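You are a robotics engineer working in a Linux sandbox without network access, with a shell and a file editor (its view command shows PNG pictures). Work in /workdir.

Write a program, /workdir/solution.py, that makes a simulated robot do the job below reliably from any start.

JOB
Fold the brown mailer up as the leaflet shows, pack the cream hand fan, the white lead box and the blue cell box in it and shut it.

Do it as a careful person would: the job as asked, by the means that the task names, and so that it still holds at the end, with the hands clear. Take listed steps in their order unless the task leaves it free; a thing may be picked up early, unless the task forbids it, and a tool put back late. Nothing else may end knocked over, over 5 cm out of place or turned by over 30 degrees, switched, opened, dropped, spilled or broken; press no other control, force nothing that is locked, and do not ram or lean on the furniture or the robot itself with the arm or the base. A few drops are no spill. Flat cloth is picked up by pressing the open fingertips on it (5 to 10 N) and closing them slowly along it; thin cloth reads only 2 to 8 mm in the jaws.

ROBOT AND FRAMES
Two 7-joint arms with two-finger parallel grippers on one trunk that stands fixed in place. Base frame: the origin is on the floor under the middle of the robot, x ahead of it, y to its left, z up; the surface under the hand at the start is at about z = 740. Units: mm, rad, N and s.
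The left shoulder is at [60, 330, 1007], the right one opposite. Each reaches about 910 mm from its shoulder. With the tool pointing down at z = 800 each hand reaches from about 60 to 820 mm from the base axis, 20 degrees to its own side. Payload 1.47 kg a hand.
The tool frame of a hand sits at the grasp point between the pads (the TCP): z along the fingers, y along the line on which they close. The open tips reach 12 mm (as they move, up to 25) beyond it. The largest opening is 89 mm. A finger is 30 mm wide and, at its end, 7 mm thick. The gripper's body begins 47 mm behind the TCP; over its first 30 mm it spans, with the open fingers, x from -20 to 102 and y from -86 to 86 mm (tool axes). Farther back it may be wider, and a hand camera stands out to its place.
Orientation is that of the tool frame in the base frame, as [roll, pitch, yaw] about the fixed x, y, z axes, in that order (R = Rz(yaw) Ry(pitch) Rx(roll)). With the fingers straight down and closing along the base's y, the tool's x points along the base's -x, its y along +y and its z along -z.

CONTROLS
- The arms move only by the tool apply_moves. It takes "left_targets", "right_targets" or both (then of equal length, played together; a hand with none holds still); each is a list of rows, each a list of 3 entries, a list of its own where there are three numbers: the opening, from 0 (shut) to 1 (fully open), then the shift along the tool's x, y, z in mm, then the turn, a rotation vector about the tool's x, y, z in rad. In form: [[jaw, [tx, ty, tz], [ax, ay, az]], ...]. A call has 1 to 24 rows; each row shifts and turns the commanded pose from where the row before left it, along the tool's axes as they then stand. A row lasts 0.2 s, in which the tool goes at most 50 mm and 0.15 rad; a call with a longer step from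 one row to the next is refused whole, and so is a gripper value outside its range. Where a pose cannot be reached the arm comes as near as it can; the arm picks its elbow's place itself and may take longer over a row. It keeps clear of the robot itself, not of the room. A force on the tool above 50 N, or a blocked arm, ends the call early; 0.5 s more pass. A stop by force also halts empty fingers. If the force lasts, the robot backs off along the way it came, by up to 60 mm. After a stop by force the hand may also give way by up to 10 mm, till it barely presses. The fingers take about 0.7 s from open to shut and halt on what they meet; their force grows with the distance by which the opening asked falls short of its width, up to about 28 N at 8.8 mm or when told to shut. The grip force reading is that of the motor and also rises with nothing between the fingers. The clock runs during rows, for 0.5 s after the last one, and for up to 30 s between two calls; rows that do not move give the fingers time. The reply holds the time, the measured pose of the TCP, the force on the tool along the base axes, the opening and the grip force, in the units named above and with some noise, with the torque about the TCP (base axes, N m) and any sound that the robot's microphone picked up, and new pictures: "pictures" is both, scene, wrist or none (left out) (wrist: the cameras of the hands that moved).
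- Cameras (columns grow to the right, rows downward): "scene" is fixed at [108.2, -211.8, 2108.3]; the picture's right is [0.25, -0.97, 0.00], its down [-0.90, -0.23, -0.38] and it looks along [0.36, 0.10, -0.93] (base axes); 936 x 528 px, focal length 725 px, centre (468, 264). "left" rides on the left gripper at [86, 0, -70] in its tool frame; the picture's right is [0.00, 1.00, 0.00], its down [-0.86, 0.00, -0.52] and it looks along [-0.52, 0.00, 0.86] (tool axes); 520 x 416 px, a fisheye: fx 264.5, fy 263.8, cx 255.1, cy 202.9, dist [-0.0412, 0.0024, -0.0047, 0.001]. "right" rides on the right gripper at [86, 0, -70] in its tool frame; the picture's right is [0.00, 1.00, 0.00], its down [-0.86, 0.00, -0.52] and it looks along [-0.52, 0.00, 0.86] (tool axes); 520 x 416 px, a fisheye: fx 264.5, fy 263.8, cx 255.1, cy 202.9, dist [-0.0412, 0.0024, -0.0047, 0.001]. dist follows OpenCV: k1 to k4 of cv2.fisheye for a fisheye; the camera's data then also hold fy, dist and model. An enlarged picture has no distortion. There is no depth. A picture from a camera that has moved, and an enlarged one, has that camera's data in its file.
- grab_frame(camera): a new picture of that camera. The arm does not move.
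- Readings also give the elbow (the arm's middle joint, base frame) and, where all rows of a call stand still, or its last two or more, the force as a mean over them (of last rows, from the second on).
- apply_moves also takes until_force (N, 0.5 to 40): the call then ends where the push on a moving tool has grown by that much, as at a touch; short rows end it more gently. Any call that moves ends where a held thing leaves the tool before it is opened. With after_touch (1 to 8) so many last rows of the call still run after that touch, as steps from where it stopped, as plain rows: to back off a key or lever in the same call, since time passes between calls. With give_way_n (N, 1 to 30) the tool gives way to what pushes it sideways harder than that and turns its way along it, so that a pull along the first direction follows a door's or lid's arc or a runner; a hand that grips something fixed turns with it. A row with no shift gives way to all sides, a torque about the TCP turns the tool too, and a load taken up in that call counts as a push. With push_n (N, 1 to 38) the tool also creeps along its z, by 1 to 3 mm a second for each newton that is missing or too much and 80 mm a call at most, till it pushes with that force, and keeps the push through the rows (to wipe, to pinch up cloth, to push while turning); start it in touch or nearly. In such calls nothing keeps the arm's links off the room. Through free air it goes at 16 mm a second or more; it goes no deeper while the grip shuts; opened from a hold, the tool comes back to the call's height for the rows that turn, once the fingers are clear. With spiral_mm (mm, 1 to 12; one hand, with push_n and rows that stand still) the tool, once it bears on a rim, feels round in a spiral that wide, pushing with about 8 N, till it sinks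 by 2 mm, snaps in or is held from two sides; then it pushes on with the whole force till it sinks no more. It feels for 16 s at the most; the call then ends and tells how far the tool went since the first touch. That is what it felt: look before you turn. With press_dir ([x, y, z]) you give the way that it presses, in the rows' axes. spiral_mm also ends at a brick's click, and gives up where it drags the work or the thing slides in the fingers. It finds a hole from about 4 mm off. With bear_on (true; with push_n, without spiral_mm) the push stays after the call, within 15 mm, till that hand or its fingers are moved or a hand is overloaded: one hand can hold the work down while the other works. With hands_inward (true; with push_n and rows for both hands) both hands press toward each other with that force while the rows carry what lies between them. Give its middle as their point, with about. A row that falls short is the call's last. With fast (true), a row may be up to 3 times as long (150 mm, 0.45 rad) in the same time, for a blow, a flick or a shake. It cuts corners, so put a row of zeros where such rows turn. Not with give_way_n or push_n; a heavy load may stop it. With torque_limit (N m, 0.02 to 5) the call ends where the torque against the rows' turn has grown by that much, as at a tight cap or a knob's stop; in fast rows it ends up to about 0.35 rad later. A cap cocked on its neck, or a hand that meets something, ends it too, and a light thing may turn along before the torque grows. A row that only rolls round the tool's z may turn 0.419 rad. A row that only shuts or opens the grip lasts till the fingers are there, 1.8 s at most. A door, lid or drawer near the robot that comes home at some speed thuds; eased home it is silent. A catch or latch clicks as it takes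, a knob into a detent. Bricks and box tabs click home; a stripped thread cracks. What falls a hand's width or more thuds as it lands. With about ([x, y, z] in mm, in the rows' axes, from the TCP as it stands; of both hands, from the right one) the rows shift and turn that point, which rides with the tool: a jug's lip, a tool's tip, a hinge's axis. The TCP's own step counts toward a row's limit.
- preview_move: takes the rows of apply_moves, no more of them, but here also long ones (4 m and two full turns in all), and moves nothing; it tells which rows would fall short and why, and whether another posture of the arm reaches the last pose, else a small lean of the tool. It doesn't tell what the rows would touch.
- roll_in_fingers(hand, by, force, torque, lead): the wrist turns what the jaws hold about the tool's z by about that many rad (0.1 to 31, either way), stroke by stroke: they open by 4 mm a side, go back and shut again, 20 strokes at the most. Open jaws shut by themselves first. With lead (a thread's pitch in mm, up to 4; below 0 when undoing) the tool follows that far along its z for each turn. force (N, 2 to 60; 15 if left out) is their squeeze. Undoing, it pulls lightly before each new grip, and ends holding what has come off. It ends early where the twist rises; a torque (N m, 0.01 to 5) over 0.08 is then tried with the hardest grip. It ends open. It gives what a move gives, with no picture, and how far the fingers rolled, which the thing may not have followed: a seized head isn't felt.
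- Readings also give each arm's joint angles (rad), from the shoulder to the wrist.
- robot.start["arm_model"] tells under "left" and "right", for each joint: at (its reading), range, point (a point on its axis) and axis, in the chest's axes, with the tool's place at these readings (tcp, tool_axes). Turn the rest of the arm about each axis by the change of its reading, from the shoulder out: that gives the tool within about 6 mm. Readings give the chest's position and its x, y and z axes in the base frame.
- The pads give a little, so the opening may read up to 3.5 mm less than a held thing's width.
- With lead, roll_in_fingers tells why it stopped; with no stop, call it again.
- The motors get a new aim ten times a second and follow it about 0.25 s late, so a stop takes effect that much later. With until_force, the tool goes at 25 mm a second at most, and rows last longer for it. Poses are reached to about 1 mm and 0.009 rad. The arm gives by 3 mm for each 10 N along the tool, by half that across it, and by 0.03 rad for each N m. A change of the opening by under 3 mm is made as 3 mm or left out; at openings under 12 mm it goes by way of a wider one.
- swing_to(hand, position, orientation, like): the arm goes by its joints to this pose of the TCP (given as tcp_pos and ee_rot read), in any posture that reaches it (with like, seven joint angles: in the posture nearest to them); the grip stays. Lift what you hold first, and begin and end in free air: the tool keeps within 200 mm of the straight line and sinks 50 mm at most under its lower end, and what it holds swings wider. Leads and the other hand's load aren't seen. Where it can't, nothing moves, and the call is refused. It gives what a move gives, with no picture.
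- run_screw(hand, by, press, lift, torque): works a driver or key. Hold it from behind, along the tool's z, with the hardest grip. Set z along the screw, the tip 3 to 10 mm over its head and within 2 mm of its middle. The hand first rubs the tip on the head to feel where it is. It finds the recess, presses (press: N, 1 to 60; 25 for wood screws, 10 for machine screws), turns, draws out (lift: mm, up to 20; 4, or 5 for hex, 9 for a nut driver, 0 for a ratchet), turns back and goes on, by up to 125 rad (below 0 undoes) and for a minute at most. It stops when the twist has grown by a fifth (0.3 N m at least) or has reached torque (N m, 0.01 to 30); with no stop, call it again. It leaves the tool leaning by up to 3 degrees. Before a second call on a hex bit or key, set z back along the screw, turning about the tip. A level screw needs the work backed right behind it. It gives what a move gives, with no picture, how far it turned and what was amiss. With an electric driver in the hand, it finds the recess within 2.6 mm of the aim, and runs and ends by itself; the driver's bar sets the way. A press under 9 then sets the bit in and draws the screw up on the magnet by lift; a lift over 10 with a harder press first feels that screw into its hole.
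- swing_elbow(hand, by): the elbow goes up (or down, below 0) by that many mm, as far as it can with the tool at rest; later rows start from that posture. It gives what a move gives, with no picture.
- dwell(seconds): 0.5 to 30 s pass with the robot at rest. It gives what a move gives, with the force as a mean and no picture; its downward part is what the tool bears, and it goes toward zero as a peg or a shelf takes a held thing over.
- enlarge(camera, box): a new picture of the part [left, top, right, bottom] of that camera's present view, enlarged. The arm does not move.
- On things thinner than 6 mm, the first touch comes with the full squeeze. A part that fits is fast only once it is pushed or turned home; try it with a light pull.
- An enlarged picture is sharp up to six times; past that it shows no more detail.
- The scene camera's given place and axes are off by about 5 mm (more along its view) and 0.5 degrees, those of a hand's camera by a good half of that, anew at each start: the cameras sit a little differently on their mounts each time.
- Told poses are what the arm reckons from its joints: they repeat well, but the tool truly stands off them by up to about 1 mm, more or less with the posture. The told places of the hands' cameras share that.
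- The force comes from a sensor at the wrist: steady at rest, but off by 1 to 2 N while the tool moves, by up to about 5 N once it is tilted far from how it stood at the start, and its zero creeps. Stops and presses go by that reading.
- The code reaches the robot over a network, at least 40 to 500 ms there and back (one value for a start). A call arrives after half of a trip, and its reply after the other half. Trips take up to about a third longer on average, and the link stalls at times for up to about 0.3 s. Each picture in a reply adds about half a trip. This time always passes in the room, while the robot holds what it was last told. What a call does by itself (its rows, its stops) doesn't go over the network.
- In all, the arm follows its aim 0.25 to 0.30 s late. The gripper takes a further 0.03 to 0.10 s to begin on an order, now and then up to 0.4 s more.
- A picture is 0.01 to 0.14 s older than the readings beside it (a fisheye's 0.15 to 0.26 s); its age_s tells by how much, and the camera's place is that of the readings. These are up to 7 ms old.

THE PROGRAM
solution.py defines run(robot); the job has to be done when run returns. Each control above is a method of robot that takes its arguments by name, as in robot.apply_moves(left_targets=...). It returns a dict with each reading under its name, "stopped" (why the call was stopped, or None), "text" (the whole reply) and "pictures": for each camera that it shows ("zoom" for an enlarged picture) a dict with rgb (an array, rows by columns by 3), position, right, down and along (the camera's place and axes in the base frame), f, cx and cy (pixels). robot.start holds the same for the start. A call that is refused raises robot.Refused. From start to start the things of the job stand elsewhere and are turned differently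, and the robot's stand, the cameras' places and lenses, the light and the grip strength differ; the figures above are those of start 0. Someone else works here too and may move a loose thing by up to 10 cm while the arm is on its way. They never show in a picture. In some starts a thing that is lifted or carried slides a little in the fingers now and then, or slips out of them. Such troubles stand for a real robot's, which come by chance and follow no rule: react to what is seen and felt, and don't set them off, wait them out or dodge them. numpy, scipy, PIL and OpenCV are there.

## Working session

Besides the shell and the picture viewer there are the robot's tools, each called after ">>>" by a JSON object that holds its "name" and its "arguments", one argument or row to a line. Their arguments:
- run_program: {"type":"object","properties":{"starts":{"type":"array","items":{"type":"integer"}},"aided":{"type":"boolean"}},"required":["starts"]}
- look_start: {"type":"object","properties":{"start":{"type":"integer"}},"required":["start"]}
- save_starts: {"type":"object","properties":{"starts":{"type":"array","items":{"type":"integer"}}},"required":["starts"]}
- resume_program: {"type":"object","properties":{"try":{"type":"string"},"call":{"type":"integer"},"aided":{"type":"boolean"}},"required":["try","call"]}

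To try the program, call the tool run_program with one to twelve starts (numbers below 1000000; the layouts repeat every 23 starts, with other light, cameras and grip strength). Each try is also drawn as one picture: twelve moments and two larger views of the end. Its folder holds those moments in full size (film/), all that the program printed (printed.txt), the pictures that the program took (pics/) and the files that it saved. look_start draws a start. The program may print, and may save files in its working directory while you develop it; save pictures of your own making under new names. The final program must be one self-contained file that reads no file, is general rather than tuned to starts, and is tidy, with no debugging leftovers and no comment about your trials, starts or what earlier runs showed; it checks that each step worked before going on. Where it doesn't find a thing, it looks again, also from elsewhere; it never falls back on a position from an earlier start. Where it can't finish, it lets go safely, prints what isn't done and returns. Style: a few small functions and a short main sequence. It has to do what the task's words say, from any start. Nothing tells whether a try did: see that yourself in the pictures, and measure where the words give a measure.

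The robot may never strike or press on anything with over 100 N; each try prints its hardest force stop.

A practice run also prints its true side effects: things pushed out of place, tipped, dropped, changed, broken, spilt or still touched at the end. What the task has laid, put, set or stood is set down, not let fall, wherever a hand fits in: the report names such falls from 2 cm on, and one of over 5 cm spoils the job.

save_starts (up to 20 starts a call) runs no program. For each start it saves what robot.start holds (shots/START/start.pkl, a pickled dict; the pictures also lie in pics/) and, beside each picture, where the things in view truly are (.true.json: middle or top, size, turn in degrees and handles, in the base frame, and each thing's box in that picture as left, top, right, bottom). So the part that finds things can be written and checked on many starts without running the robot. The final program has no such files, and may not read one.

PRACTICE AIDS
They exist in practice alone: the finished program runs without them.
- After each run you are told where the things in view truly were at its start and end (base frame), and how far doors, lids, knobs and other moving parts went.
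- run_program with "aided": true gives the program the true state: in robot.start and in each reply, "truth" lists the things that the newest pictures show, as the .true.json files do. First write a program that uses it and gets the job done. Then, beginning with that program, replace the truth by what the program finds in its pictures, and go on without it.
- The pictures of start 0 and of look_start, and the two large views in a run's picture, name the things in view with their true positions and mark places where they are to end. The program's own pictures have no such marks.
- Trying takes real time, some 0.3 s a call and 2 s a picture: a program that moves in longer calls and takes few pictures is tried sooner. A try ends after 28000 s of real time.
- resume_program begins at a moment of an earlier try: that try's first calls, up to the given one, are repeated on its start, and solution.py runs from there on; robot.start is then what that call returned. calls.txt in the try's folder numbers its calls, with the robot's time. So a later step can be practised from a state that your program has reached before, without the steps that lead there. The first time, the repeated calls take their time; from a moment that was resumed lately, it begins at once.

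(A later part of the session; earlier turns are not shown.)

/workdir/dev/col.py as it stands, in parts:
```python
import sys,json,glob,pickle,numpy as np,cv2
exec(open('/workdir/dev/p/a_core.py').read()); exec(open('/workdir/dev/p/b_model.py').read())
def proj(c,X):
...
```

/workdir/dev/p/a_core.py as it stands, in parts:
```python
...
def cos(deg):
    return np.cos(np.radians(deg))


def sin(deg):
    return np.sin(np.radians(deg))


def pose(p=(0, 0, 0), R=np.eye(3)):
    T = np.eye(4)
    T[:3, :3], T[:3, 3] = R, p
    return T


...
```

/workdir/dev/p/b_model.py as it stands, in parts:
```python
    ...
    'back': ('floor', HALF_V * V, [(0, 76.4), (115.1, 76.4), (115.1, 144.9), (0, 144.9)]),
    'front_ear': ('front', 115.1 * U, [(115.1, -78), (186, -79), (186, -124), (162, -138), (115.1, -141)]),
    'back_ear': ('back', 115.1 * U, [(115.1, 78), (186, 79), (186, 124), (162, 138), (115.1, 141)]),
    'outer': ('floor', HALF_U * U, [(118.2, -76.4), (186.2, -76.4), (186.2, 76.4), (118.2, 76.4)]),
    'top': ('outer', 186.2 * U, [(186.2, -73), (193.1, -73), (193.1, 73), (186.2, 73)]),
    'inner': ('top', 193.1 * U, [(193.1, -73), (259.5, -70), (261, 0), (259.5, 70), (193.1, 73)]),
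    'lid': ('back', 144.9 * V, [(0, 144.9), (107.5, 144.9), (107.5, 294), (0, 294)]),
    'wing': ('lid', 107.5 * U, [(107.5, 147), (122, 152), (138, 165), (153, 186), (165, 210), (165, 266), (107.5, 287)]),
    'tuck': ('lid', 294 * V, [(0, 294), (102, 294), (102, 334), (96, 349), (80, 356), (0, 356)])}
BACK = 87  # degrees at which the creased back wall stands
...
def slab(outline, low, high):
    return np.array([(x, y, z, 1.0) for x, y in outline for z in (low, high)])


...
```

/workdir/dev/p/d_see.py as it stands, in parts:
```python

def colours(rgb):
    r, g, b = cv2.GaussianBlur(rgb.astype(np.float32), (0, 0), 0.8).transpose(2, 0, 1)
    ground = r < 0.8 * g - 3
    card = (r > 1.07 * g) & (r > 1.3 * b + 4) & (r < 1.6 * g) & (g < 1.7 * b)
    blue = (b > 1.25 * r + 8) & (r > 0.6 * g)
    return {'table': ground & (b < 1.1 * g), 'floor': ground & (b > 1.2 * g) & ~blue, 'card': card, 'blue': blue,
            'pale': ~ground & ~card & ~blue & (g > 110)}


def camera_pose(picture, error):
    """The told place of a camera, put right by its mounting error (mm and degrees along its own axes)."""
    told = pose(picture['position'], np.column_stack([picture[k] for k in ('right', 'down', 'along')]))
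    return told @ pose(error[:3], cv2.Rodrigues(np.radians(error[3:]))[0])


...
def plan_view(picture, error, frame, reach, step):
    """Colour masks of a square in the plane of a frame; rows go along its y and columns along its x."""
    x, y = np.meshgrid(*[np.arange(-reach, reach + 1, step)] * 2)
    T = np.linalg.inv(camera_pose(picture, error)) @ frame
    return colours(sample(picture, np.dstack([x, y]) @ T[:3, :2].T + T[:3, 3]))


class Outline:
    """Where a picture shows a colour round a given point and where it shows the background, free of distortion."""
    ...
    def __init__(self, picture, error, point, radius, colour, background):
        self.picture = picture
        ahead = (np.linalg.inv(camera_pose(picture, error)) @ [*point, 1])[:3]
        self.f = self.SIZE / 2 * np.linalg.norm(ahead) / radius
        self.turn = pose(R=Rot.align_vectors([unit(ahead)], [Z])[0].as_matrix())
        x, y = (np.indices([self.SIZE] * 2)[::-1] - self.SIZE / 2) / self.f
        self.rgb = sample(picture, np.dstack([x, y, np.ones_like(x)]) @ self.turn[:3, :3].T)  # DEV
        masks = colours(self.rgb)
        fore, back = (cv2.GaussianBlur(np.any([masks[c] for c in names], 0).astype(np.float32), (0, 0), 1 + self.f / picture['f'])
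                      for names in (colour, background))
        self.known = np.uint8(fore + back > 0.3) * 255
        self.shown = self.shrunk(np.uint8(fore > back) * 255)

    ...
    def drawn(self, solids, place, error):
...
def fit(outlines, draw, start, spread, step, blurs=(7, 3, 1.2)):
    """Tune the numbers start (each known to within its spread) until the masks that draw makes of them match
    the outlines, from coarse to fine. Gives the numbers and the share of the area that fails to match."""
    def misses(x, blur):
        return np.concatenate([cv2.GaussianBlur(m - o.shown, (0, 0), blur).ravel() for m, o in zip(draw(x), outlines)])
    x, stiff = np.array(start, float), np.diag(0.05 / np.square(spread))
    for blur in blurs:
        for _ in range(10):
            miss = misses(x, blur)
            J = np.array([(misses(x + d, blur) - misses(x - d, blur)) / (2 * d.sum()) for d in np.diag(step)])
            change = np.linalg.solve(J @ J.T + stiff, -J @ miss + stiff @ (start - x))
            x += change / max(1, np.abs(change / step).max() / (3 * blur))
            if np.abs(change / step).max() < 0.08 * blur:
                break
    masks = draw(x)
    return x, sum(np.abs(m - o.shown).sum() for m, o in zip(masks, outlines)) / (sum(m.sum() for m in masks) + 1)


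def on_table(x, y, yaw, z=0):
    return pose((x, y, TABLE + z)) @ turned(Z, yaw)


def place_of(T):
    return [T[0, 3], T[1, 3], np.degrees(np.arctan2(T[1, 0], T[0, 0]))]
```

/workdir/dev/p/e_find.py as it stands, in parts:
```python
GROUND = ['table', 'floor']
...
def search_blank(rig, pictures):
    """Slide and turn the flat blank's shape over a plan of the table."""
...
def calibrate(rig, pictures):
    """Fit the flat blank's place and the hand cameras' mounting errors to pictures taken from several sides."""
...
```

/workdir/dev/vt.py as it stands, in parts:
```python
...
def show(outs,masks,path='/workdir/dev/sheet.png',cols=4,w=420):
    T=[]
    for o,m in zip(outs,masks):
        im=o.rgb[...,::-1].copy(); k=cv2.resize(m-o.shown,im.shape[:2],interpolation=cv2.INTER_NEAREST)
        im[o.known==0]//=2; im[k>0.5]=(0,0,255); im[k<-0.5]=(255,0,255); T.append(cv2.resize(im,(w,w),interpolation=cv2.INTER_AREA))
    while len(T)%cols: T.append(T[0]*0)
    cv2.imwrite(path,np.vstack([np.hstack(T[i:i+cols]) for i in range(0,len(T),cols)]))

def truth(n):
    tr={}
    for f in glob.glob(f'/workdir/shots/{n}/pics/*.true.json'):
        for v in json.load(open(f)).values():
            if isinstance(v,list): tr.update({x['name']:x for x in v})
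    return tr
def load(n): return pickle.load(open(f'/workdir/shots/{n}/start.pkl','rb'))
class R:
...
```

>>> {"name": "run_program", "arguments": {
  "starts": [0,1,6,8],
  "aided": true
}}

```text
start 0: the program ran to its end; ended at 52 s after 15 calls; force stops 0; side effects: none; picture: runs/048_start0/film.png
truly, at the start (base frame, mm): brown mailer middle [495.0, -150.0, 741.0], turned -64.0 degrees; cream hand fan middle [517.0, 300.0, 761.0], turned -126.0 degrees; brown mailer inside top [499.0, -148.0, 743.0], turned -64.0 degrees; white lead box middle [481.0, -487.0, 750.0], turned -179.0 degrees; blue cell box middle [610.0, -476.0, 751.0], turned -173.0 degrees; brown mailer left outer wall middle [428.0, -13.0, 741.0], turned to 0.0 degrees (shut 90.0, open 0.0); brown mailer left wall top middle [412.0, 21.0, 741.0], turned to 0.0 degrees (shut 90.0, open 0.0); brown mailer left back ear middle [528.0, 33.0, 741.0], turned to 0.0 degrees (shut 90.0, open 0.0); brown mailer left inner wall middle [396.0, 54.0, 741.0], turned to 0.0 degrees (shut 90.0, open 0.0); brown mailer left front ear middle [331.0, -63.0, 741.0], turned to -0.0 degrees (shut 90.0, open 0.0); brown mailer back wall middle [595.0, -101.0, 741.0], turned to -0.0 degrees (shut 90.0, open 0.0); brown mailer left lid wing middle [636.0, 67.0, 741.0], turned to 0.0 degrees (shut 90.0, open 0.0); brown mailer right front ear middle [463.0, -332.0, 741.0], turned to -0.0 degrees (shut 90.0, open 0.0); brown mailer front wall middle [396.0, -198.0, 741.0], turned to 0.0 degrees (shut 90.0, open 0.0); brown mailer right inner wall middle [595.0, -353.0, 741.0], turned to 0.0 degrees (shut 90.0, open 0.0); brown mailer lid middle [692.0, -53.0, 741.0], turned to -0.0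 degrees (shut 90.0, open 0.0)
truly, at the end (base frame, mm): brown mailer middle [495.0, -150.0, 741.0], turned -64.0 degrees; cream hand fan middle [517.0, 300.0, 761.0], turned -126.0 degrees; brown mailer inside top [499.0, -148.0, 743.0], turned -64.0 degrees; white lead box middle [481.0, -487.0, 750.0], turned -179.0 degrees; blue cell box middle [610.0, -476.0, 751.0], turned -173.0 degrees; brown mailer left inner wall middle [396.0, 54.0, 741.0], turned to 0.0 degrees (shut 90.0, open 0.0); brown mailer right inner wall middle [595.0, -353.0, 741.0], turned to 0.0 degrees (shut 90.0, open 0.0); brown mailer left wall top middle [412.0, 21.0, 741.0], turned to 0.0 degrees (shut 90.0, open 0.0); brown mailer right wall top middle [579.0, -320.0, 741.0], turned to 0.0 degrees (shut 90.0, open 0.0); brown mailer left outer wall middle [428.0, -13.0, 741.0], turned to 0.0 degrees (shut 90.0, open 0.0); brown mailer right outer wall middle [562.0, -287.0, 741.0], turned to 0.0 degrees (shut 90.0, open 0.0); brown mailer left front ear middle [331.0, -63.0, 741.0], turned to -0.0 degrees (shut 90.0, open 0.0); brown mailer right front ear middle [463.0, -332.0, 741.0], turned to -0.0 degrees (shut 90.0, open 0.0); brown mailer left back ear middle [528.0, 33.0, 741.0], turned to 0.0 degrees (shut 90.0, open 0.0); brown mailer right back ear middle [659.0, -236.0, 741.0], turned to 0.0 degrees (shut 90.0, open 0.0); brown mailer front wall middle [396.0, -198.0, 741.0], turned to 0.0 degrees (shut 90.0, open 0.0)
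truly, parts that move: brown mailer left outer wall turns from 90 (shut) to 0 (open) degrees: 0 at the start, 0 to 0 on the way, 0 at the end; brown mailer left wall top turns from 90 (shut) to 0 (open) degrees: 0 at the start, 0 to 0 on the way, 0 at the end; brown mailer left back ear turns from 90 (shut) to 0 (open) degrees: 0 at the start, 0 to 0 on the way, 0 at the end; brown mailer left inner wall turns from 90 (shut) to 0 (open) degrees: 0 at the start, 0 to 0 on the way, 0 at the end; brown mailer left front ear turns from 90 (shut) to 0 (open) degrees: -0 at the start, -0 to -0 on the way, -0 at the end; brown mailer back wall turns from 90 (shut) to 0 (open) degrees: -0 at the start, -0 to -0 on the way, -0 at the end; brown mailer left lid wing turns from 90 (shut) to 0 (open) degrees: 0 at the start, 0 to 0 on the way, 0 at the end; brown mailer right front ear turns from 90 (shut) to 0 (open) degrees: -0 at the start, -0 to -0 on the way, -0 at the end
box [ 1.  -0.3  0.1] 0.027 [ 0.4 -1.7  3.9 -0.5 -0.2  0.2] [-0.8  0.7 -3.5 -0.4 -0.   0.1] edge 350.6729634462343 -90.13117801480385
cream hand fan None [0. 0. 0.]
white lead box None [0. 0. 0.]
blue cell box None [0. 0. 0.]

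start 1: the program ran to its end; ended at 56 s after 15 calls; force stops 0; side effects: none; picture: runs/048_start1/film.png
truly, at the start (base frame, mm): brown mailer middle [350.0, 66.0, 741.0], turned -97.0 degrees; cream hand fan middle [414.0, 423.0, 761.0], turned -58.0 degrees; brown mailer inside top [354.0, 66.0, 743.0], turned -97.0 degrees; white lead box middle [612.0, -282.0, 750.0], turned -119.0 degrees; blue cell box middle [356.0, -295.0, 751.0], turned -147.0 degrees; brown mailer right back ear middle [440.0, -96.0, 741.0], turned to 0.0 degrees (shut 90.0, open 0.0); brown mailer right wall top middle [326.0, -122.0, 741.0], turned to 0.0 degrees (shut 90.0, open 0.0); brown mailer right lid wing middle [553.0, -93.0, 741.0], turned to 0.0 degrees (shut 90.0, open 0.0); brown mailer right outer wall middle [331.0, -85.0, 741.0], turned to 0.0 degrees (shut 90.0, open 0.0); brown mailer right inner wall middle [322.0, -159.0, 741.0], turned to 0.0 degrees (shut 90.0, open 0.0); brown mailer left back ear middle [476.0, 201.0, 741.0], turned to 0.0 degrees (shut 90.0, open 0.0); brown mailer left outer wall middle [368.0, 217.0, 741.0], turned to 0.0 degrees (shut 90.0, open 0.0); brown mailer left wall top middle [373.0, 255.0, 741.0], turned to 0.0 degrees (shut 90.0, open 0.0); brown mailer back wall middle [459.0, 53.0, 741.0], turned to -0.0 degrees (shut 90.0, open 0.0); brown mailer left inner wall middle [377.0, 291.0, 741.0], turned to 0.0 degrees (shut 90.0, open 0.0); brown mailer left lid wing middle [586.0, 171.0, 741.0], turned to 0.0 degrees (shut 90.0, open 0.0)
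truly, at the end (base frame, mm): brown mailer middle [350.0, 66.0, 741.0], turned -97.0 degrees; cream hand fan middle [414.0, 423.0, 761.0], turned -58.0 degrees; brown mailer inside top [354.0, 66.0, 743.0], turned -97.0 degrees; white lead box middle [612.0, -282.0, 750.0], turned -119.0 degrees; blue cell box middle [356.0, -295.0, 751.0], turned -147.0 degrees; brown mailer right inner wall middle [322.0, -159.0, 741.0], turned to 0.0 degrees (shut 90.0, open 0.0); brown mailer left inner wall middle [377.0, 291.0, 741.0], turned to 0.0 degrees (shut 90.0, open 0.0); brown mailer right wall top middle [326.0, -122.0, 741.0], turned to 0.0 degrees (shut 90.0, open 0.0); brown mailer left wall top middle [373.0, 255.0, 741.0], turned to 0.0 degrees (shut 90.0, open 0.0); brown mailer right outer wall middle [331.0, -85.0, 741.0], turned to 0.0 degrees (shut 90.0, open 0.0); brown mailer left outer wall middle [368.0, 217.0, 741.0], turned to 0.0 degrees (shut 90.0, open 0.0); brown mailer right front ear middle [223.0, -69.0, 741.0], turned to -0.0 degrees (shut 90.0, open 0.0); brown mailer left front ear middle [260.0, 228.0, 741.0], turned to -0.0 degrees (shut 90.0, open 0.0); brown mailer left back ear middle [476.0, 201.0, 741.0], turned to 0.0 degrees (shut 90.0, open 0.0); brown mailer right back ear middle [440.0, -96.0, 741.0], turned to 0.0 degrees (shut 90.0, open 0.0); brown mailer front wall middle [240.0, 80.0, 741.0], turned to 0.0 degrees (shut 90.0, open 0.0)
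truly, parts that move: brown mailer right back ear turns from 90 (shut) to 0 (open) degrees: 0 at the start, 0 to 0 on the way, 0 at the end; brown mailer right wall top turns from 90 (shut) to 0 (open) degrees: 0 at the start, 0 to 0 on the way, 0 at the end; brown mailer right lid wing turns from 90 (shut) to 0 (open) degrees: 0 at the start, 0 to 0 on the way, 0 at the end; brown mailer right outer wall turns from 90 (shut) to 0 (open) degrees: 0 at the start, 0 to 0 on the way, 0 at the end; brown mailer right inner wall turns from 90 (shut) to 0 (open) degrees: 0 at the start, 0 to 0 on the way, 0 at the end; brown mailer left back ear turns from 90 (shut) to 0 (open) degrees: 0 at the start, 0 to 0 on the way, 0 at the end; brown mailer left outer wall turns from 90 (shut) to 0 (open) degrees: 0 at the start, 0 to 0 on the way, 0 at the end; brown mailer left wall top turns from 90 (shut) to 0 (open) degrees: 0 at the start, 0 to 0 on the way, 0 at the end
box [ 0.   0.5 -0.4] 0.048 [ 0.5 -1.9 -0.9 -0.1  0.5 -0.1] [-2.4  0.3  5.5 -0.1 -0.  -0.1] edge 199.33764085776517 -90.35607351138218
cream hand fan None [0. 0. 0.]
white lead box None [0. 0. 0.]
blue cell box None [0. 0. 0.]

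start 6: the program ran to its end; ended at 56 s after 15 calls; force stops 0; side effects: none; picture: runs/048_start6/film.png
truly, at the start (base frame, mm): brown mailer middle [530.0, -21.0, 741.0], turned -84.0 degrees; cream hand fan middle [668.0, 297.0, 761.0], turned -102.0 degrees; brown mailer inside top [534.0, -20.0, 743.0], turned -84.0 degrees; white lead box middle [662.0, -371.0, 750.0], turned 111.0 degrees; blue cell box middle [692.0, -220.0, 751.0], turned -122.0 degrees; brown mailer left front ear middle [407.0, 118.0, 741.0], turned to -0.0 degrees (shut 90.0, open 0.0); brown mailer left outer wall middle [515.0, 131.0, 741.0], turned to 0.0 degrees (shut 90.0, open 0.0); brown mailer left wall top middle [511.0, 168.0, 741.0], turned to 0.0 degrees (shut 90.0, open 0.0); brown mailer left inner wall middle [508.0, 205.0, 741.0], turned to 0.0 degrees (shut 90.0, open 0.0); brown mailer front wall middle [420.0, -32.0, 741.0], turned to 0.0 degrees (shut 90.0, open 0.0); brown mailer left back ear middle [624.0, 139.0, 741.0], turned to 0.0 degrees (shut 90.0, open 0.0); brown mailer back wall middle [640.0, -10.0, 741.0], turned to -0.0 degrees (shut 90.0, open 0.0); brown mailer right front ear middle [436.0, -181.0, 741.0], turned to -0.0 degrees (shut 90.0, open 0.0); brown mailer right outer wall middle [545.0, -172.0, 741.0], turned to 0.0 degrees (shut 90.0, open 0.0); brown mailer right wall top middle [549.0, -210.0, 741.0], turned to 0.0 degrees (shut 90.0, open 0.0); brown mailer right inner wall middle [552.0, -246.0, 741.0], turned to 0.0 degrees (shut 90.0, open 0.0)
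truly, at the end (base frame, mm): brown mailer middle [530.0, -21.0, 741.0], turned -84.0 degrees; cream hand fan middle [668.0, 297.0, 761.0], turned -102.0 degrees; brown mailer inside top [534.0, -20.0, 743.0], turned -84.0 degrees; white lead box middle [662.0, -371.0, 750.0], turned 111.0 degrees; blue cell box middle [692.0, -220.0, 751.0], turned -122.0 degrees; brown mailer left inner wall middle [508.0, 205.0, 741.0], turned to 0.0 degrees (shut 90.0, open 0.0); brown mailer right inner wall middle [552.0, -246.0, 741.0], turned to 0.0 degrees (shut 90.0, open 0.0); brown mailer left wall top middle [511.0, 168.0, 741.0], turned to 0.0 degrees (shut 90.0, open 0.0); brown mailer right wall top middle [549.0, -210.0, 741.0], turned to 0.0 degrees (shut 90.0, open 0.0); brown mailer right outer wall middle [545.0, -172.0, 741.0], turned to 0.0 degrees (shut 90.0, open 0.0); brown mailer left outer wall middle [515.0, 131.0, 741.0], turned to 0.0 degrees (shut 90.0, open 0.0); brown mailer right front ear middle [436.0, -181.0, 741.0], turned to -0.0 degrees (shut 90.0, open 0.0); brown mailer left front ear middle [407.0, 118.0, 741.0], turned to -0.0 degrees (shut 90.0, open 0.0); brown mailer right back ear middle [654.0, -159.0, 741.0], turned to 0.0 degrees (shut 90.0, open 0.0); brown mailer left back ear middle [624.0, 139.0, 741.0], turned to 0.0 degrees (shut 90.0, open 0.0); brown mailer front wall middle [420.0, -32.0, 741.0], turned to 0.0 degrees (shut 90.0, open 0.0)
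truly, parts that move: brown mailer left front ear turns from 90 (shut) to 0 (open) degrees: -0 at the start, -0 to -0 on the way, -0 at the end; brown mailer left outer wall turns from 90 (shut) to 0 (open) degrees: 0 at the start, 0 to 0 on the way, 0 at the end; brown mailer left wall top turns from 90 (shut) to 0 (open) degrees: 0 at the start, 0 to 0 on the way, 0 at the end; brown mailer left inner wall turns from 90 (shut) to 0 (open) degrees: 0 at the start, 0 to 0 on the way, 0 at the end; brown mailer front wall turns from 90 (shut) to 0 (open) degrees: 0 at the start, 0 to 0 on the way, 0 at the end; brown mailer left back ear turns from 90 (shut) to 0 (open) degrees: 0 at the start, 0 to 0 on the way, 0 at the end; brown mailer back wall turns from 90 (shut) to 0 (open) degrees: -0 at the start, -0 to -0 on the way, -0 at the end; brown mailer right front ear turns from 90 (shut) to 0 (open) degrees: -0 at the start, -0 to -0 on the way, -0 at the end
box [ 1.   1.  -0.3] 0.032 [ 3.1 -3.   5.6 -0.1  0.1 -0.6] [-0.4  1.1 -1.4 -0.1  0.2 -0.2] edge 399.5520077579518 -90.05035595089586
cream hand fan None [0. 0. 0.]
white lead box None [0. 0. 0.]
blue cell box None [0. 0. 0.]

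start 8: the program ran to its end; ended at 61 s after 15 calls; force stops 0; side effects: none; picture: runs/048_start8/film.png
truly, at the start (base frame, mm): brown mailer middle [519.0, -93.0, 741.0], turned -119.0 degrees; cream hand fan middle [526.0, 274.0, 761.0], turned -70.0 degrees; brown mailer inside top [523.0, -95.0, 743.0], turned -119.0 degrees; white lead box middle [515.0, -429.0, 750.0], turned -136.0 degrees; blue cell box middle [635.0, -452.0, 751.0], turned -173.0 degrees; brown mailer front wall middle [423.0, -39.0, 741.0], turned to 0.0 degrees (shut 90.0, open 0.0); brown mailer left front ear middle [497.0, 91.0, 741.0], turned to -0.0 degrees (shut 90.0, open 0.0); brown mailer right front ear middle [351.0, -170.0, 741.0], turned to -0.0 degrees (shut 90.0, open 0.0); brown mailer left outer wall middle [594.0, 40.0, 741.0], turned to 0.0 degrees (shut 90.0, open 0.0); brown mailer left wall top middle [612.0, 73.0, 741.0], turned to 0.0 degrees (shut 90.0, open 0.0); brown mailer left inner wall middle [630.0, 105.0, 741.0], turned to 0.0 degrees (shut 90.0, open 0.0); brown mailer right outer wall middle [445.0, -226.0, 741.0], turned to 0.0 degrees (shut 90.0, open 0.0); brown mailer back wall middle [616.0, -147.0, 741.0], turned to -0.0 degrees (shut 90.0, open 0.0); brown mailer right wall top middle [427.0, -259.0, 741.0], turned to 0.0 degrees (shut 90.0, open 0.0)
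truly, at the end (base frame, mm): brown mailer middle [519.0, -93.0, 741.0], turned -119.0 degrees; cream hand fan middle [526.0, 274.0, 761.0], turned -70.0 degrees; brown mailer inside top [523.0, -95.0, 743.0], turned -119.0 degrees; white lead box middle [515.0, -429.0, 750.0], turned -136.0 degrees; blue cell box middle [635.0, -452.0, 751.0], turned -173.0 degrees; brown mailer left inner wall middle [630.0, 105.0, 741.0], turned to 0.0 degrees (shut 90.0, open 0.0); brown mailer right inner wall middle [409.0, -291.0, 741.0], turned to 0.0 degrees (shut 90.0, open 0.0); brown mailer left wall top middle [612.0, 73.0, 741.0], turned to 0.0 degrees (shut 90.0, open 0.0); brown mailer right wall top middle [427.0, -259.0, 741.0], turned to 0.0 degrees (shut 90.0, open 0.0); brown mailer left outer wall middle [594.0, 40.0, 741.0], turned to 0.0 degrees (shut 90.0, open 0.0); brown mailer right outer wall middle [445.0, -226.0, 741.0], turned to 0.0 degrees (shut 90.0, open 0.0); brown mailer left front ear middle [497.0, 91.0, 741.0], turned to -0.0 degrees (shut 90.0, open 0.0); brown mailer right front ear middle [351.0, -170.0, 741.0], turned to -0.0 degrees (shut 90.0, open 0.0); brown mailer left back ear middle [688.0, -15.0, 741.0], turned to 0.0 degrees (shut 90.0, open 0.0); brown mailer right back ear middle [542.0, -277.0, 741.0], turned to 0.0 degrees (shut 90.0, open 0.0); brown mailer front wall middle [423.0, -39.0, 741.0], turned to 0.0 degrees (shut 90.0, open 0.0)
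truly, parts that move: brown mailer front wall turns from 90 (shut) to 0 (open) degrees: 0 at the start, 0 to 0 on the way, 0 at the end; brown mailer left front ear turns from 90 (shut) to 0 (open) degrees: -0 at the start, -0 to -0 on the way, -0 at the end; brown mailer right front ear turns from 90 (shut) to 0 (open) degrees: -0 at the start, -0 to -0 on the way, -0 at the end; brown mailer left outer wall turns from 90 (shut) to 0 (open) degrees: 0 at the start, 0 to 0 on the way, 0 at the end; brown mailer left wall top turns from 90 (shut) to 0 (open) degrees: 0 at the start, 0 to 0 on the way, 0 at the end; brown mailer left inner wall turns from 90 (shut) to 0 (open) degrees: 0 at the start, 0 to 0 on the way, 0 at the end; brown mailer right outer wall turns from 90 (shut) to 0 (open) degrees: 0 at the start, 0 to 0 on the way, 0 at the end; brown mailer back wall turns from 90 (shut) to 0 (open) degrees: -0 at the start, -0 to -0 on the way, -0 at the end
SHORT 12.6 ['left hand out of reach, approached as far as the arm can: row 8 (row 8: the arm is stretched; short by 22.0 mm and 0.035 rad)']
box [ 1.1  0.2 -0.4] 0.048 [ 0.4 -3.3  5.2  0.  -0.3  0.5] [ 3.1 -3.4  8.9 -0.4 -0.1  0.1] edge 350.25347547549154 -90.3845308499694
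cream hand fan None [0. 0. 0.]
white lead box None [0. 0. 0.]
blue cell box None [0. 0. 0.]
```

```bash
cd /workdir && ls runs/048_start8/pics | grep png | tr '\n' ' '; cat > dev/v3.py <<'E'
exec(open('/workdir/dev/vt.py').read())
import os
def pics(run,st):
    d=f'/workdir/runs/{run}_start{st}/pics'; out=[]
    for f in sorted(glob.glob(d+'/*.png')):
        c=json.load(open(f[:-3]+'json')); c['rgb']=cv2.imread(f)[...,::-1].copy(); out.append((os.path.basename(f)[:-4].split('_')[1],c))
    return out
if __name__=='__main__':
    O=[];M=[]
    for st in (8,1):
        rig=R(); P=pics('048',st); rig.box=search_blank(rig,P[:3]); H=[p for p in P[3:] if p[0]!='scene'][:6]
        print(calibrate(rig,H),place_of(rig.box),rig.error); O+=rig.dbg[0]; M+=rig.dbg[1]
    show(O,M,cols=6,w=320)
E
python3 dev/v3.py
```

```text
000_left.png 000_right.png 000_scene.png 004_left.png 004_right.png 004_scene.png 005_left.png 005_right.png 005_scene.png 006_left.png 006_right.png 006_scene.png 008_left.png 010_left.png 013_right.png 015_right.png 018_right.png 020_right.png 0.047793765 [np.float64(520.1046483295983), np.float64(-92.75595237431529), np.float64(-119.3845308499694)] {'scene': array([0., 0., 0., 0., 0., 0.]), 'left': array([ 0.4, -3.3,  5.2,  0. , -0.3,  0.5]), 'right': array([ 3.1, -3.4,  8.9, -0.4, -0.1,  0.1])}
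0.048068684 [np.float64(350.0120126394064), np.float64(66.4558557702762), np.float64(-97.35607351138215)] {'scene': array([0., 0., 0., 0., 0., 0.]), 'left': array([ 0.5, -1.9, -0.9, -0.1,  0.5, -0.1]), 'right': array([-2.4,  0.3,  5.5, -0.1, -0. , -0.1])}
```

View /workdir/dev/sheet.png

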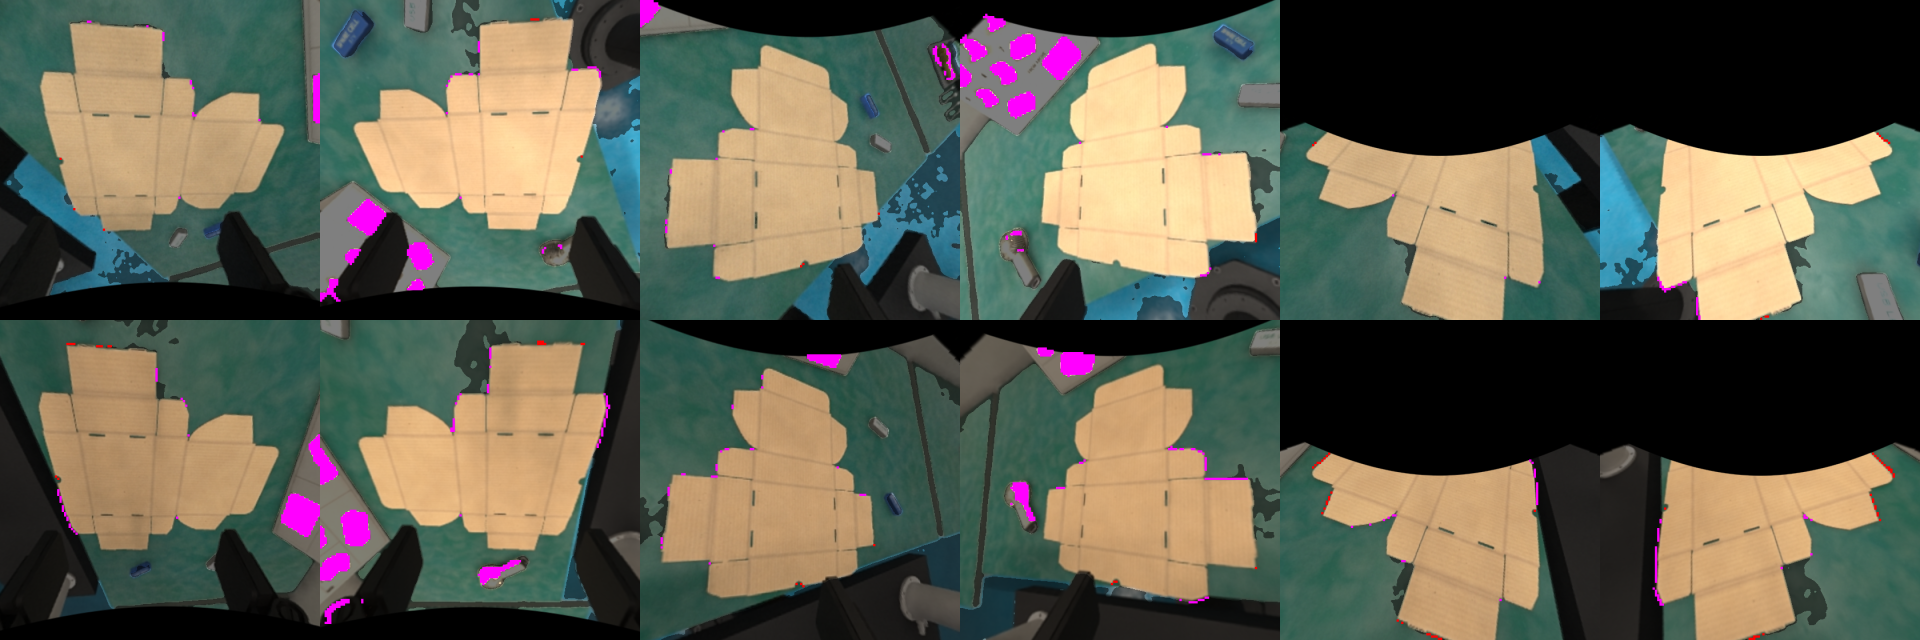

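```bash
cd /workdir && sed -i 's/np.uint8(fore + back > 0.3)/np.uint8(fore + back > 0.6)/' dev/p/d_see.py && cat > dev/v4.py <<'E'
exec(open('/workdir/dev/v3.py').read().split('if __name__')[0])
acc=0; tiles=[]
for st in (0,1,6,8):
    rig=R(); P=pics('048',st); rig.box=search_blank(rig,P[:3]); H=[p for p in P[3:] if p[0]!='scene']
    print(calibrate(rig,H[:6]),np.array(place_of(rig.box)),rig.error['left'],rig.error['right'])
    for n,p in H[:2]+H[4:6]:
        m=plan_view(p,rig.error[n],rig.box@pose((0,100,1.4)),280,0.5); a=np.dstack([m['card'],m['table']|m['floor']]).astype(float); acc=acc+a+a[:,::-1]
    tiles.append(np.hstack([cv2.resize(p['rgb'][:340,60:460,::-1],(300,255),interpolation=cv2.INTER_AREA) for n,p in H[6:]]))
cv2.imwrite('/workdir/dev/sheet.png',np.vstack(tiles))
m=np.uint8(acc[...,0]>acc[...,1]); c=max(cv2.findContours(m,cv2.RETR_EXTERNAL,cv2.CHAIN_APPROX_NONE)[0],key=len)
p=cv2.approxPolyDP(c,1.6,True)[:,0]*0.5-[280,180]; print([tuple(map(float,q)) for q in p if q[0]>=0])
E
python3 dev/v4.py
```

```text
0.014913885 [ 495.9 -150.9  -63.8] [ 0.1 -1.8  4.2 -0.5 -0.1  0.2] [ 0.6  0.9 -3.8 -0.3 -0.1 -0.1]
0.033385843 [349.8  66.6 -97.4] [ 1.8 -1.7 -1.7 -0.1  0.3  0. ] [-2.5  0.7  5.2 -0.1  0.  -0.1]
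0.017159631 [530.7 -19.9 -84.3] [ 3.2 -2.9  5.8 -0.1 -0.  -0.6] [-0.2  0.7 -1.7 -0.1  0.3 -0.3]
0.029918842 [ 519.7  -92.8 -119.4] [-0.1 -3.2  5.2  0.  -0.2  0.6] [ 3.3 -3.5  8.5 -0.4 -0.1  0.1]
[(30.5, 357.0), (33.5, 356.0), (81.5, 356.0), (91.5, 353.0), (98.5, 346.5), (102.5, 338.0), (103.5, 333.0), (103.5, 300.0), (104.5, 296.0), (108.0, 292.5), (109.5, 289.0), (113.5, 285.0), (163.0, 267.5), (166.5, 262.5), (167.0, 215.5), (165.0, 205.5), (145.5, 171.0), (135.0, 159.0), (125.5, 151.5), (117.0, 147.5), (115.5, 144.5), (119.0, 142.5), (163.0, 139.0), (184.5, 128.0), (188.5, 123.0), (188.5, 89.5), (185.5, 78.5), (187.5, 76.0), (192.5, 74.0), (242.0, 73.0), (255.5, 72.0), (258.0, 70.5), (260.0, 65.0), (260.0, 57.0), (262.5, 50.0), (262.0, 29.5), (260.0, 24.5), (259.0, 10.5), (259.5, -22.5), (261.5, -27.0), (261.5, -51.0), (259.0, -58.5), (259.5, -66.0), (258.5, -68.5), (256.0, -71.0), (198.0, -73.0), (188.0, -75.0), (186.0, -78.0), (187.5, -86.0), (187.5, -126.0), (179.0, -132.0), (163.0, -139.5), (141.5, -140.5), (136.0, -142.0), (132.0, -141.5), (132.0, -142.5), (129.0, -141.5), (118.5, -142.5), (117.5, -143.5), (118.5, -144.0), (113.0, -145.5), (24.5, -144.5), (13.5, -143.5), (3.5, -134.0)]
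```

View /workdir/dev/sheet.png

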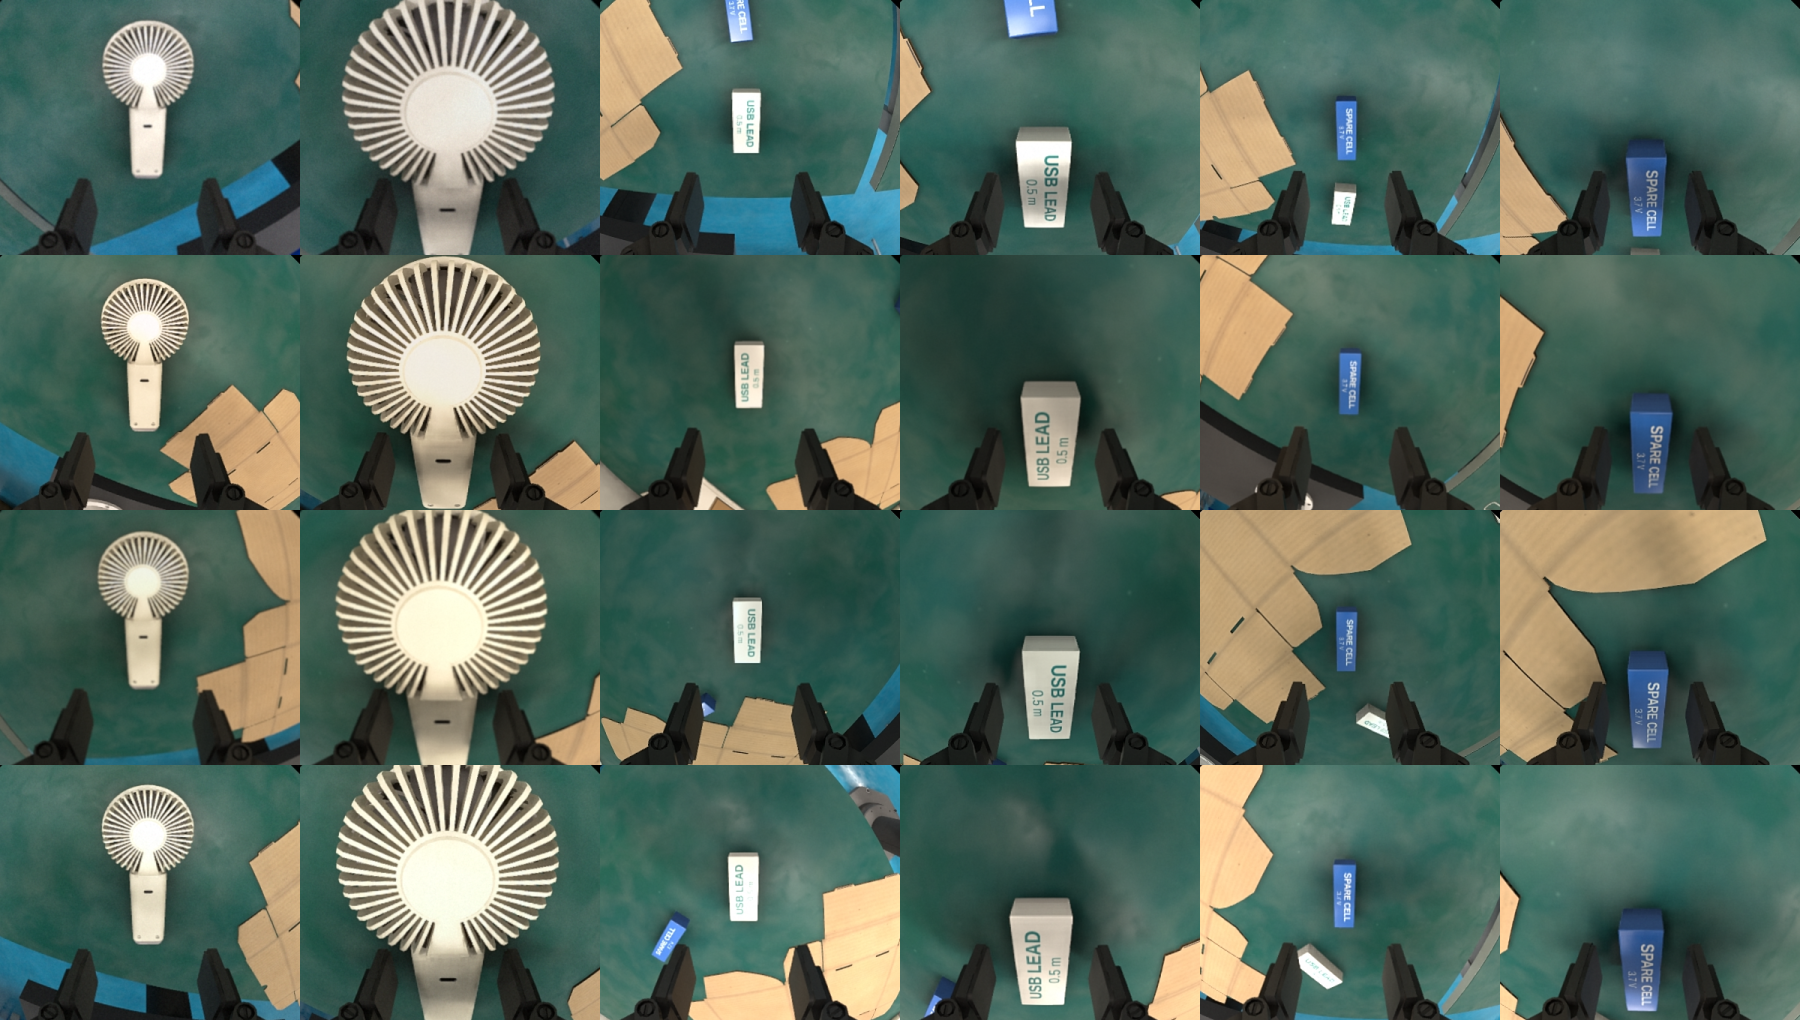

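```bash
cd /workdir && python3 - <<'E'
f='dev/p/b_model.py'; t=open(f).read()
t=t.replace("[(115.1, -78), (186, -79), (186, -124), (162, -138), (115.1, -141)]","[(115.1, -78), (186.5, -78), (186.5, -126), (162, -138.5), (115.1, -142)]")
t=t.replace("[(115.1, 78), (186, 79), (186, 124), (162, 138), (115.1, 141)]","[(115.1, 78), (186.5, 78), (186.5, 126), (162, 138.5), (115.1, 142)]")
t=t.replace("[(193.1, -73), (259.5, -70), (261, 0), (259.5, 70), (193.1, 73)]","[(193.1, -73), (258, -71), (260.5, -50), (260.5, 50), (258, 71), (193.1, 73)]")
t=t.replace("[(107.5, 147), (122, 152), (138, 165), (153, 186), (165, 210), (165, 266), (107.5, 287)]","[(107.5, 147), (122, 150), (144, 170), (165.5, 207), (165.5, 266), (107.5, 287)]")
t=t.replace("[(0, 294), (102, 294), (102, 334), (96, 349), (80, 356), (0, 356)]","[(0, 294), (102.5, 294), (102.5, 337), (95, 350), (82, 356), (0, 356)]")
open(f,'w').write(t)
f='dev/p/d_see.py'; t=open(f).read()
i=t.index('def colours'); j=t.index('def camera_pose')
t=t[:i]+'''def colours(rgb):
    """Masks of the colours of the scene, after a white balance on the table's green."""
    r, g, b = cv2.GaussianBlur(rgb.astype(np.float32), (0, 0), 0.8).transpose(2, 0, 1)
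    green = (r < 0.75 * g - 3) & (b < 1.1 * g)
    cast = np.median(b[green] / g[green]) / 0.87 if green.mean() > 0.02 else 1
    r, b = r * cast ** 0.6, b / cast
    ground = r < 0.84 * g - 3
    blue = (b > 1.45 * g + 5) & (r > 0.5 * g)
    card = (r > 1.07 * g) & (g > 1.22 * b + 2) & (r < 1.6 * g) & (g < 1.8 * b)
    return {'table': ground & (b < 1.08 * g), 'floor': ground & (b > 1.15 * g) & ~blue, 'card': card, 'blue': blue,
            'pale': (r > 0.9 * g) & (r < 1.25 * g) & (b < 1.15 * g) & (g > 65) & ~card}


'''+t[j:]
t=t.replace('''    masks = draw(x)
    return x, sum(np.abs(m - o.shown).sum() for m, o in zip(masks, outlines)) / (sum(m.sum() for m in masks) + 1)
''','''    masks = draw(x)
    wrong = sum((np.abs(m - o.shown) * cv2.dilate(m, np.ones((13, 13)))).sum() for m, o in zip(masks, outlines))
    return x, (wrong + 20) / (sum(m.sum() for m in masks) + 20)
''')
open(f,'w').write(t)
E
cat > dev/v5.py <<'E'
exec(open('/workdir/dev/v3.py').read().split('if __name__')[0])
def bar(x0,x1,w,h): return slab([(x,y) for x in (x0,x1) for y in (-w/2,w/2)],0,h)
def disc(r,lo,hi): return slab([(48.5+r*cos(a),r*sin(a)) for a in range(0,360,15)],lo,hi)
O=[];M=[]
for st in (0,1,6,8):
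    rig=R(); P=pics('048',st); rig.box=search_blank(rig,P[:3]); H=[p for p in P[3:] if p[0]!='scene']; tr=truth(st)
    print(calibrate(rig,H[:6]),np.array(place_of(rig.box)),rig.error['left'],rig.error['right'])
    m=tr['cream hand fan']; x0=[*m['centre'][:2],m['yaw']+90]
    outs=[Outline(p,rig.error[n],m['centre'],130,['pale'],GROUND) for n,p in (H[2],H[3],H[6],H[7])]; E=[rig.error[n] for n,p in (H[2],H[3],H[6],H[7])]
    def draw(x):
        S=[np.vstack([disc(x[3],x[4],x[5]),disc(30,0,42)]),bar(x[8],10,x[6],x[7])]; return [o.drawn(S,on_table(*x[:3]),e) for o,e in zip(outs,E)]
    x,miss=fit(outs,draw,x0+[46,8,34,36,34,-94.5],[1,1,1,5,5,5,5,10,5],[1]*9); x[:3]-=x0; print('  fan',x,round(miss,2)); x[:3]+=x0
    O+=outs[1:]; M+=draw(x)[1:]
    for k,name,col,S in ((8,'white lead box','pale',[bar(-37,37,30,20)]),(10,'blue cell box','blue',[bar(-37,37,22,22)])):
        m=tr[name]; x0=[*m['centre'][:2],m['yaw']]
        for n,p in (H[3],H[k],H[k+1]):
            o=Outline(p,rig.error[n],m['centre'],80,[col],GROUND); draw=lambda x:[o.drawn(S,on_table(*x),rig.error[n])]
            x,miss=fit([o],draw,np.add(x0,[8,-8,10]),[30,30,30],[1,1,1]); print('  ',name,x-x0,round(miss,2),end='')
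            if p is not H[3][1] and (k==8 or p is H[k+1][1]): O+=[o]; M+=draw(x)
        print()
show(O,M,cols=6,w=260)
E
python3 dev/v5.py
```

```text
0.0069314004 [ 495.9 -150.1  -63.9] [ 1.2 -2.   4.3 -0.5 -0.3  0.2] [ 0.   1.8 -3.7 -0.2 -0.1  0. ]
  fan [ -0.7   0.4  -1.   45.7   1.5  22.4  37.9  21.8 -83.7] 0.06
   white lead box [1.1 0.7 0.6] 0.05   white lead box [ 0.6  0.1 -0.2] 0.1   white lead box [ 1.5  0.7 -0.2] 0.1
   blue cell box [-1.7 -3.   0.6] 1.0   blue cell box [-2.5 -1.6  0.8] 0.45   blue cell box [-70.5  -6.9  -3.1] 0.75
0.00856848 [350.   66.6 -97.4] [ 0.4 -1.2 -2.4 -0.   0.4 -0. ] [-1.1  1.4  4.1 -0.1 -0.1 -0.1]
  fan [  0.5   0.6   0.3  47.4   0.   11.5  37.8  20.6 -87.6] 0.08
   white lead box [-3.2  0.1 -0. ] 0.05   white lead box [-1.3  0.1  0.3] 0.07   white lead box [-1.1  0.2  0.2] 0.09
   blue cell box [2.6 2.3 5.3] 1.0   blue cell box [-0.3 -2.  -0.7] 0.34   blue cell box [-6.6 -3.9 -1.9] 0.41
0.0042086695 [531.2 -19.9 -84.3] [ 2.1 -1.9  4.2 -0.1  0.1 -0.5] [ 0.2  0.8 -2.3 -0.1  0.2 -0.2]
  fan [ -0.1   0.2   0.1  45.2   3.9  23.5  35.9  24.9 -87.6] 0.08
   white lead box [1.  1.4 0.1] 0.06   white lead box [-0.1 -1.1  0.3] 0.07   white lead box [-0.4 -1.5  0.2] 0.11
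   blue cell box [  6.3   9.4 -13.1] 0.83   blue cell box [-1.1 -1.9 -0.5] 0.52   blue cell box [-5.7 -9.3 -3.2] 0.57
0.005481068 [ 520.2  -92.8 -119.3] [-0.5 -2.2  5.   0.1 -0.2  0.4] [ 4.3 -2.7  7.9 -0.3 -0.2 -0. ]
  fan [  0.3  -0.1   0.1  45.6   1.2  23.5  34.1  26.9 -82.6] 0.09
   white lead box [-0.6  0.9  0.6] 0.08   white lead box [-1.7  0.2  0.1] 0.06   white lead box [-1.7  1.   0.1] 0.06
   blue cell box [ 86.4 -50.5 -38.8] 0.98   blue cell box [-2.2 -2.1  0.5] 0.48   blue cell box [-114.6  -14.8   -2.3] 0.97
```

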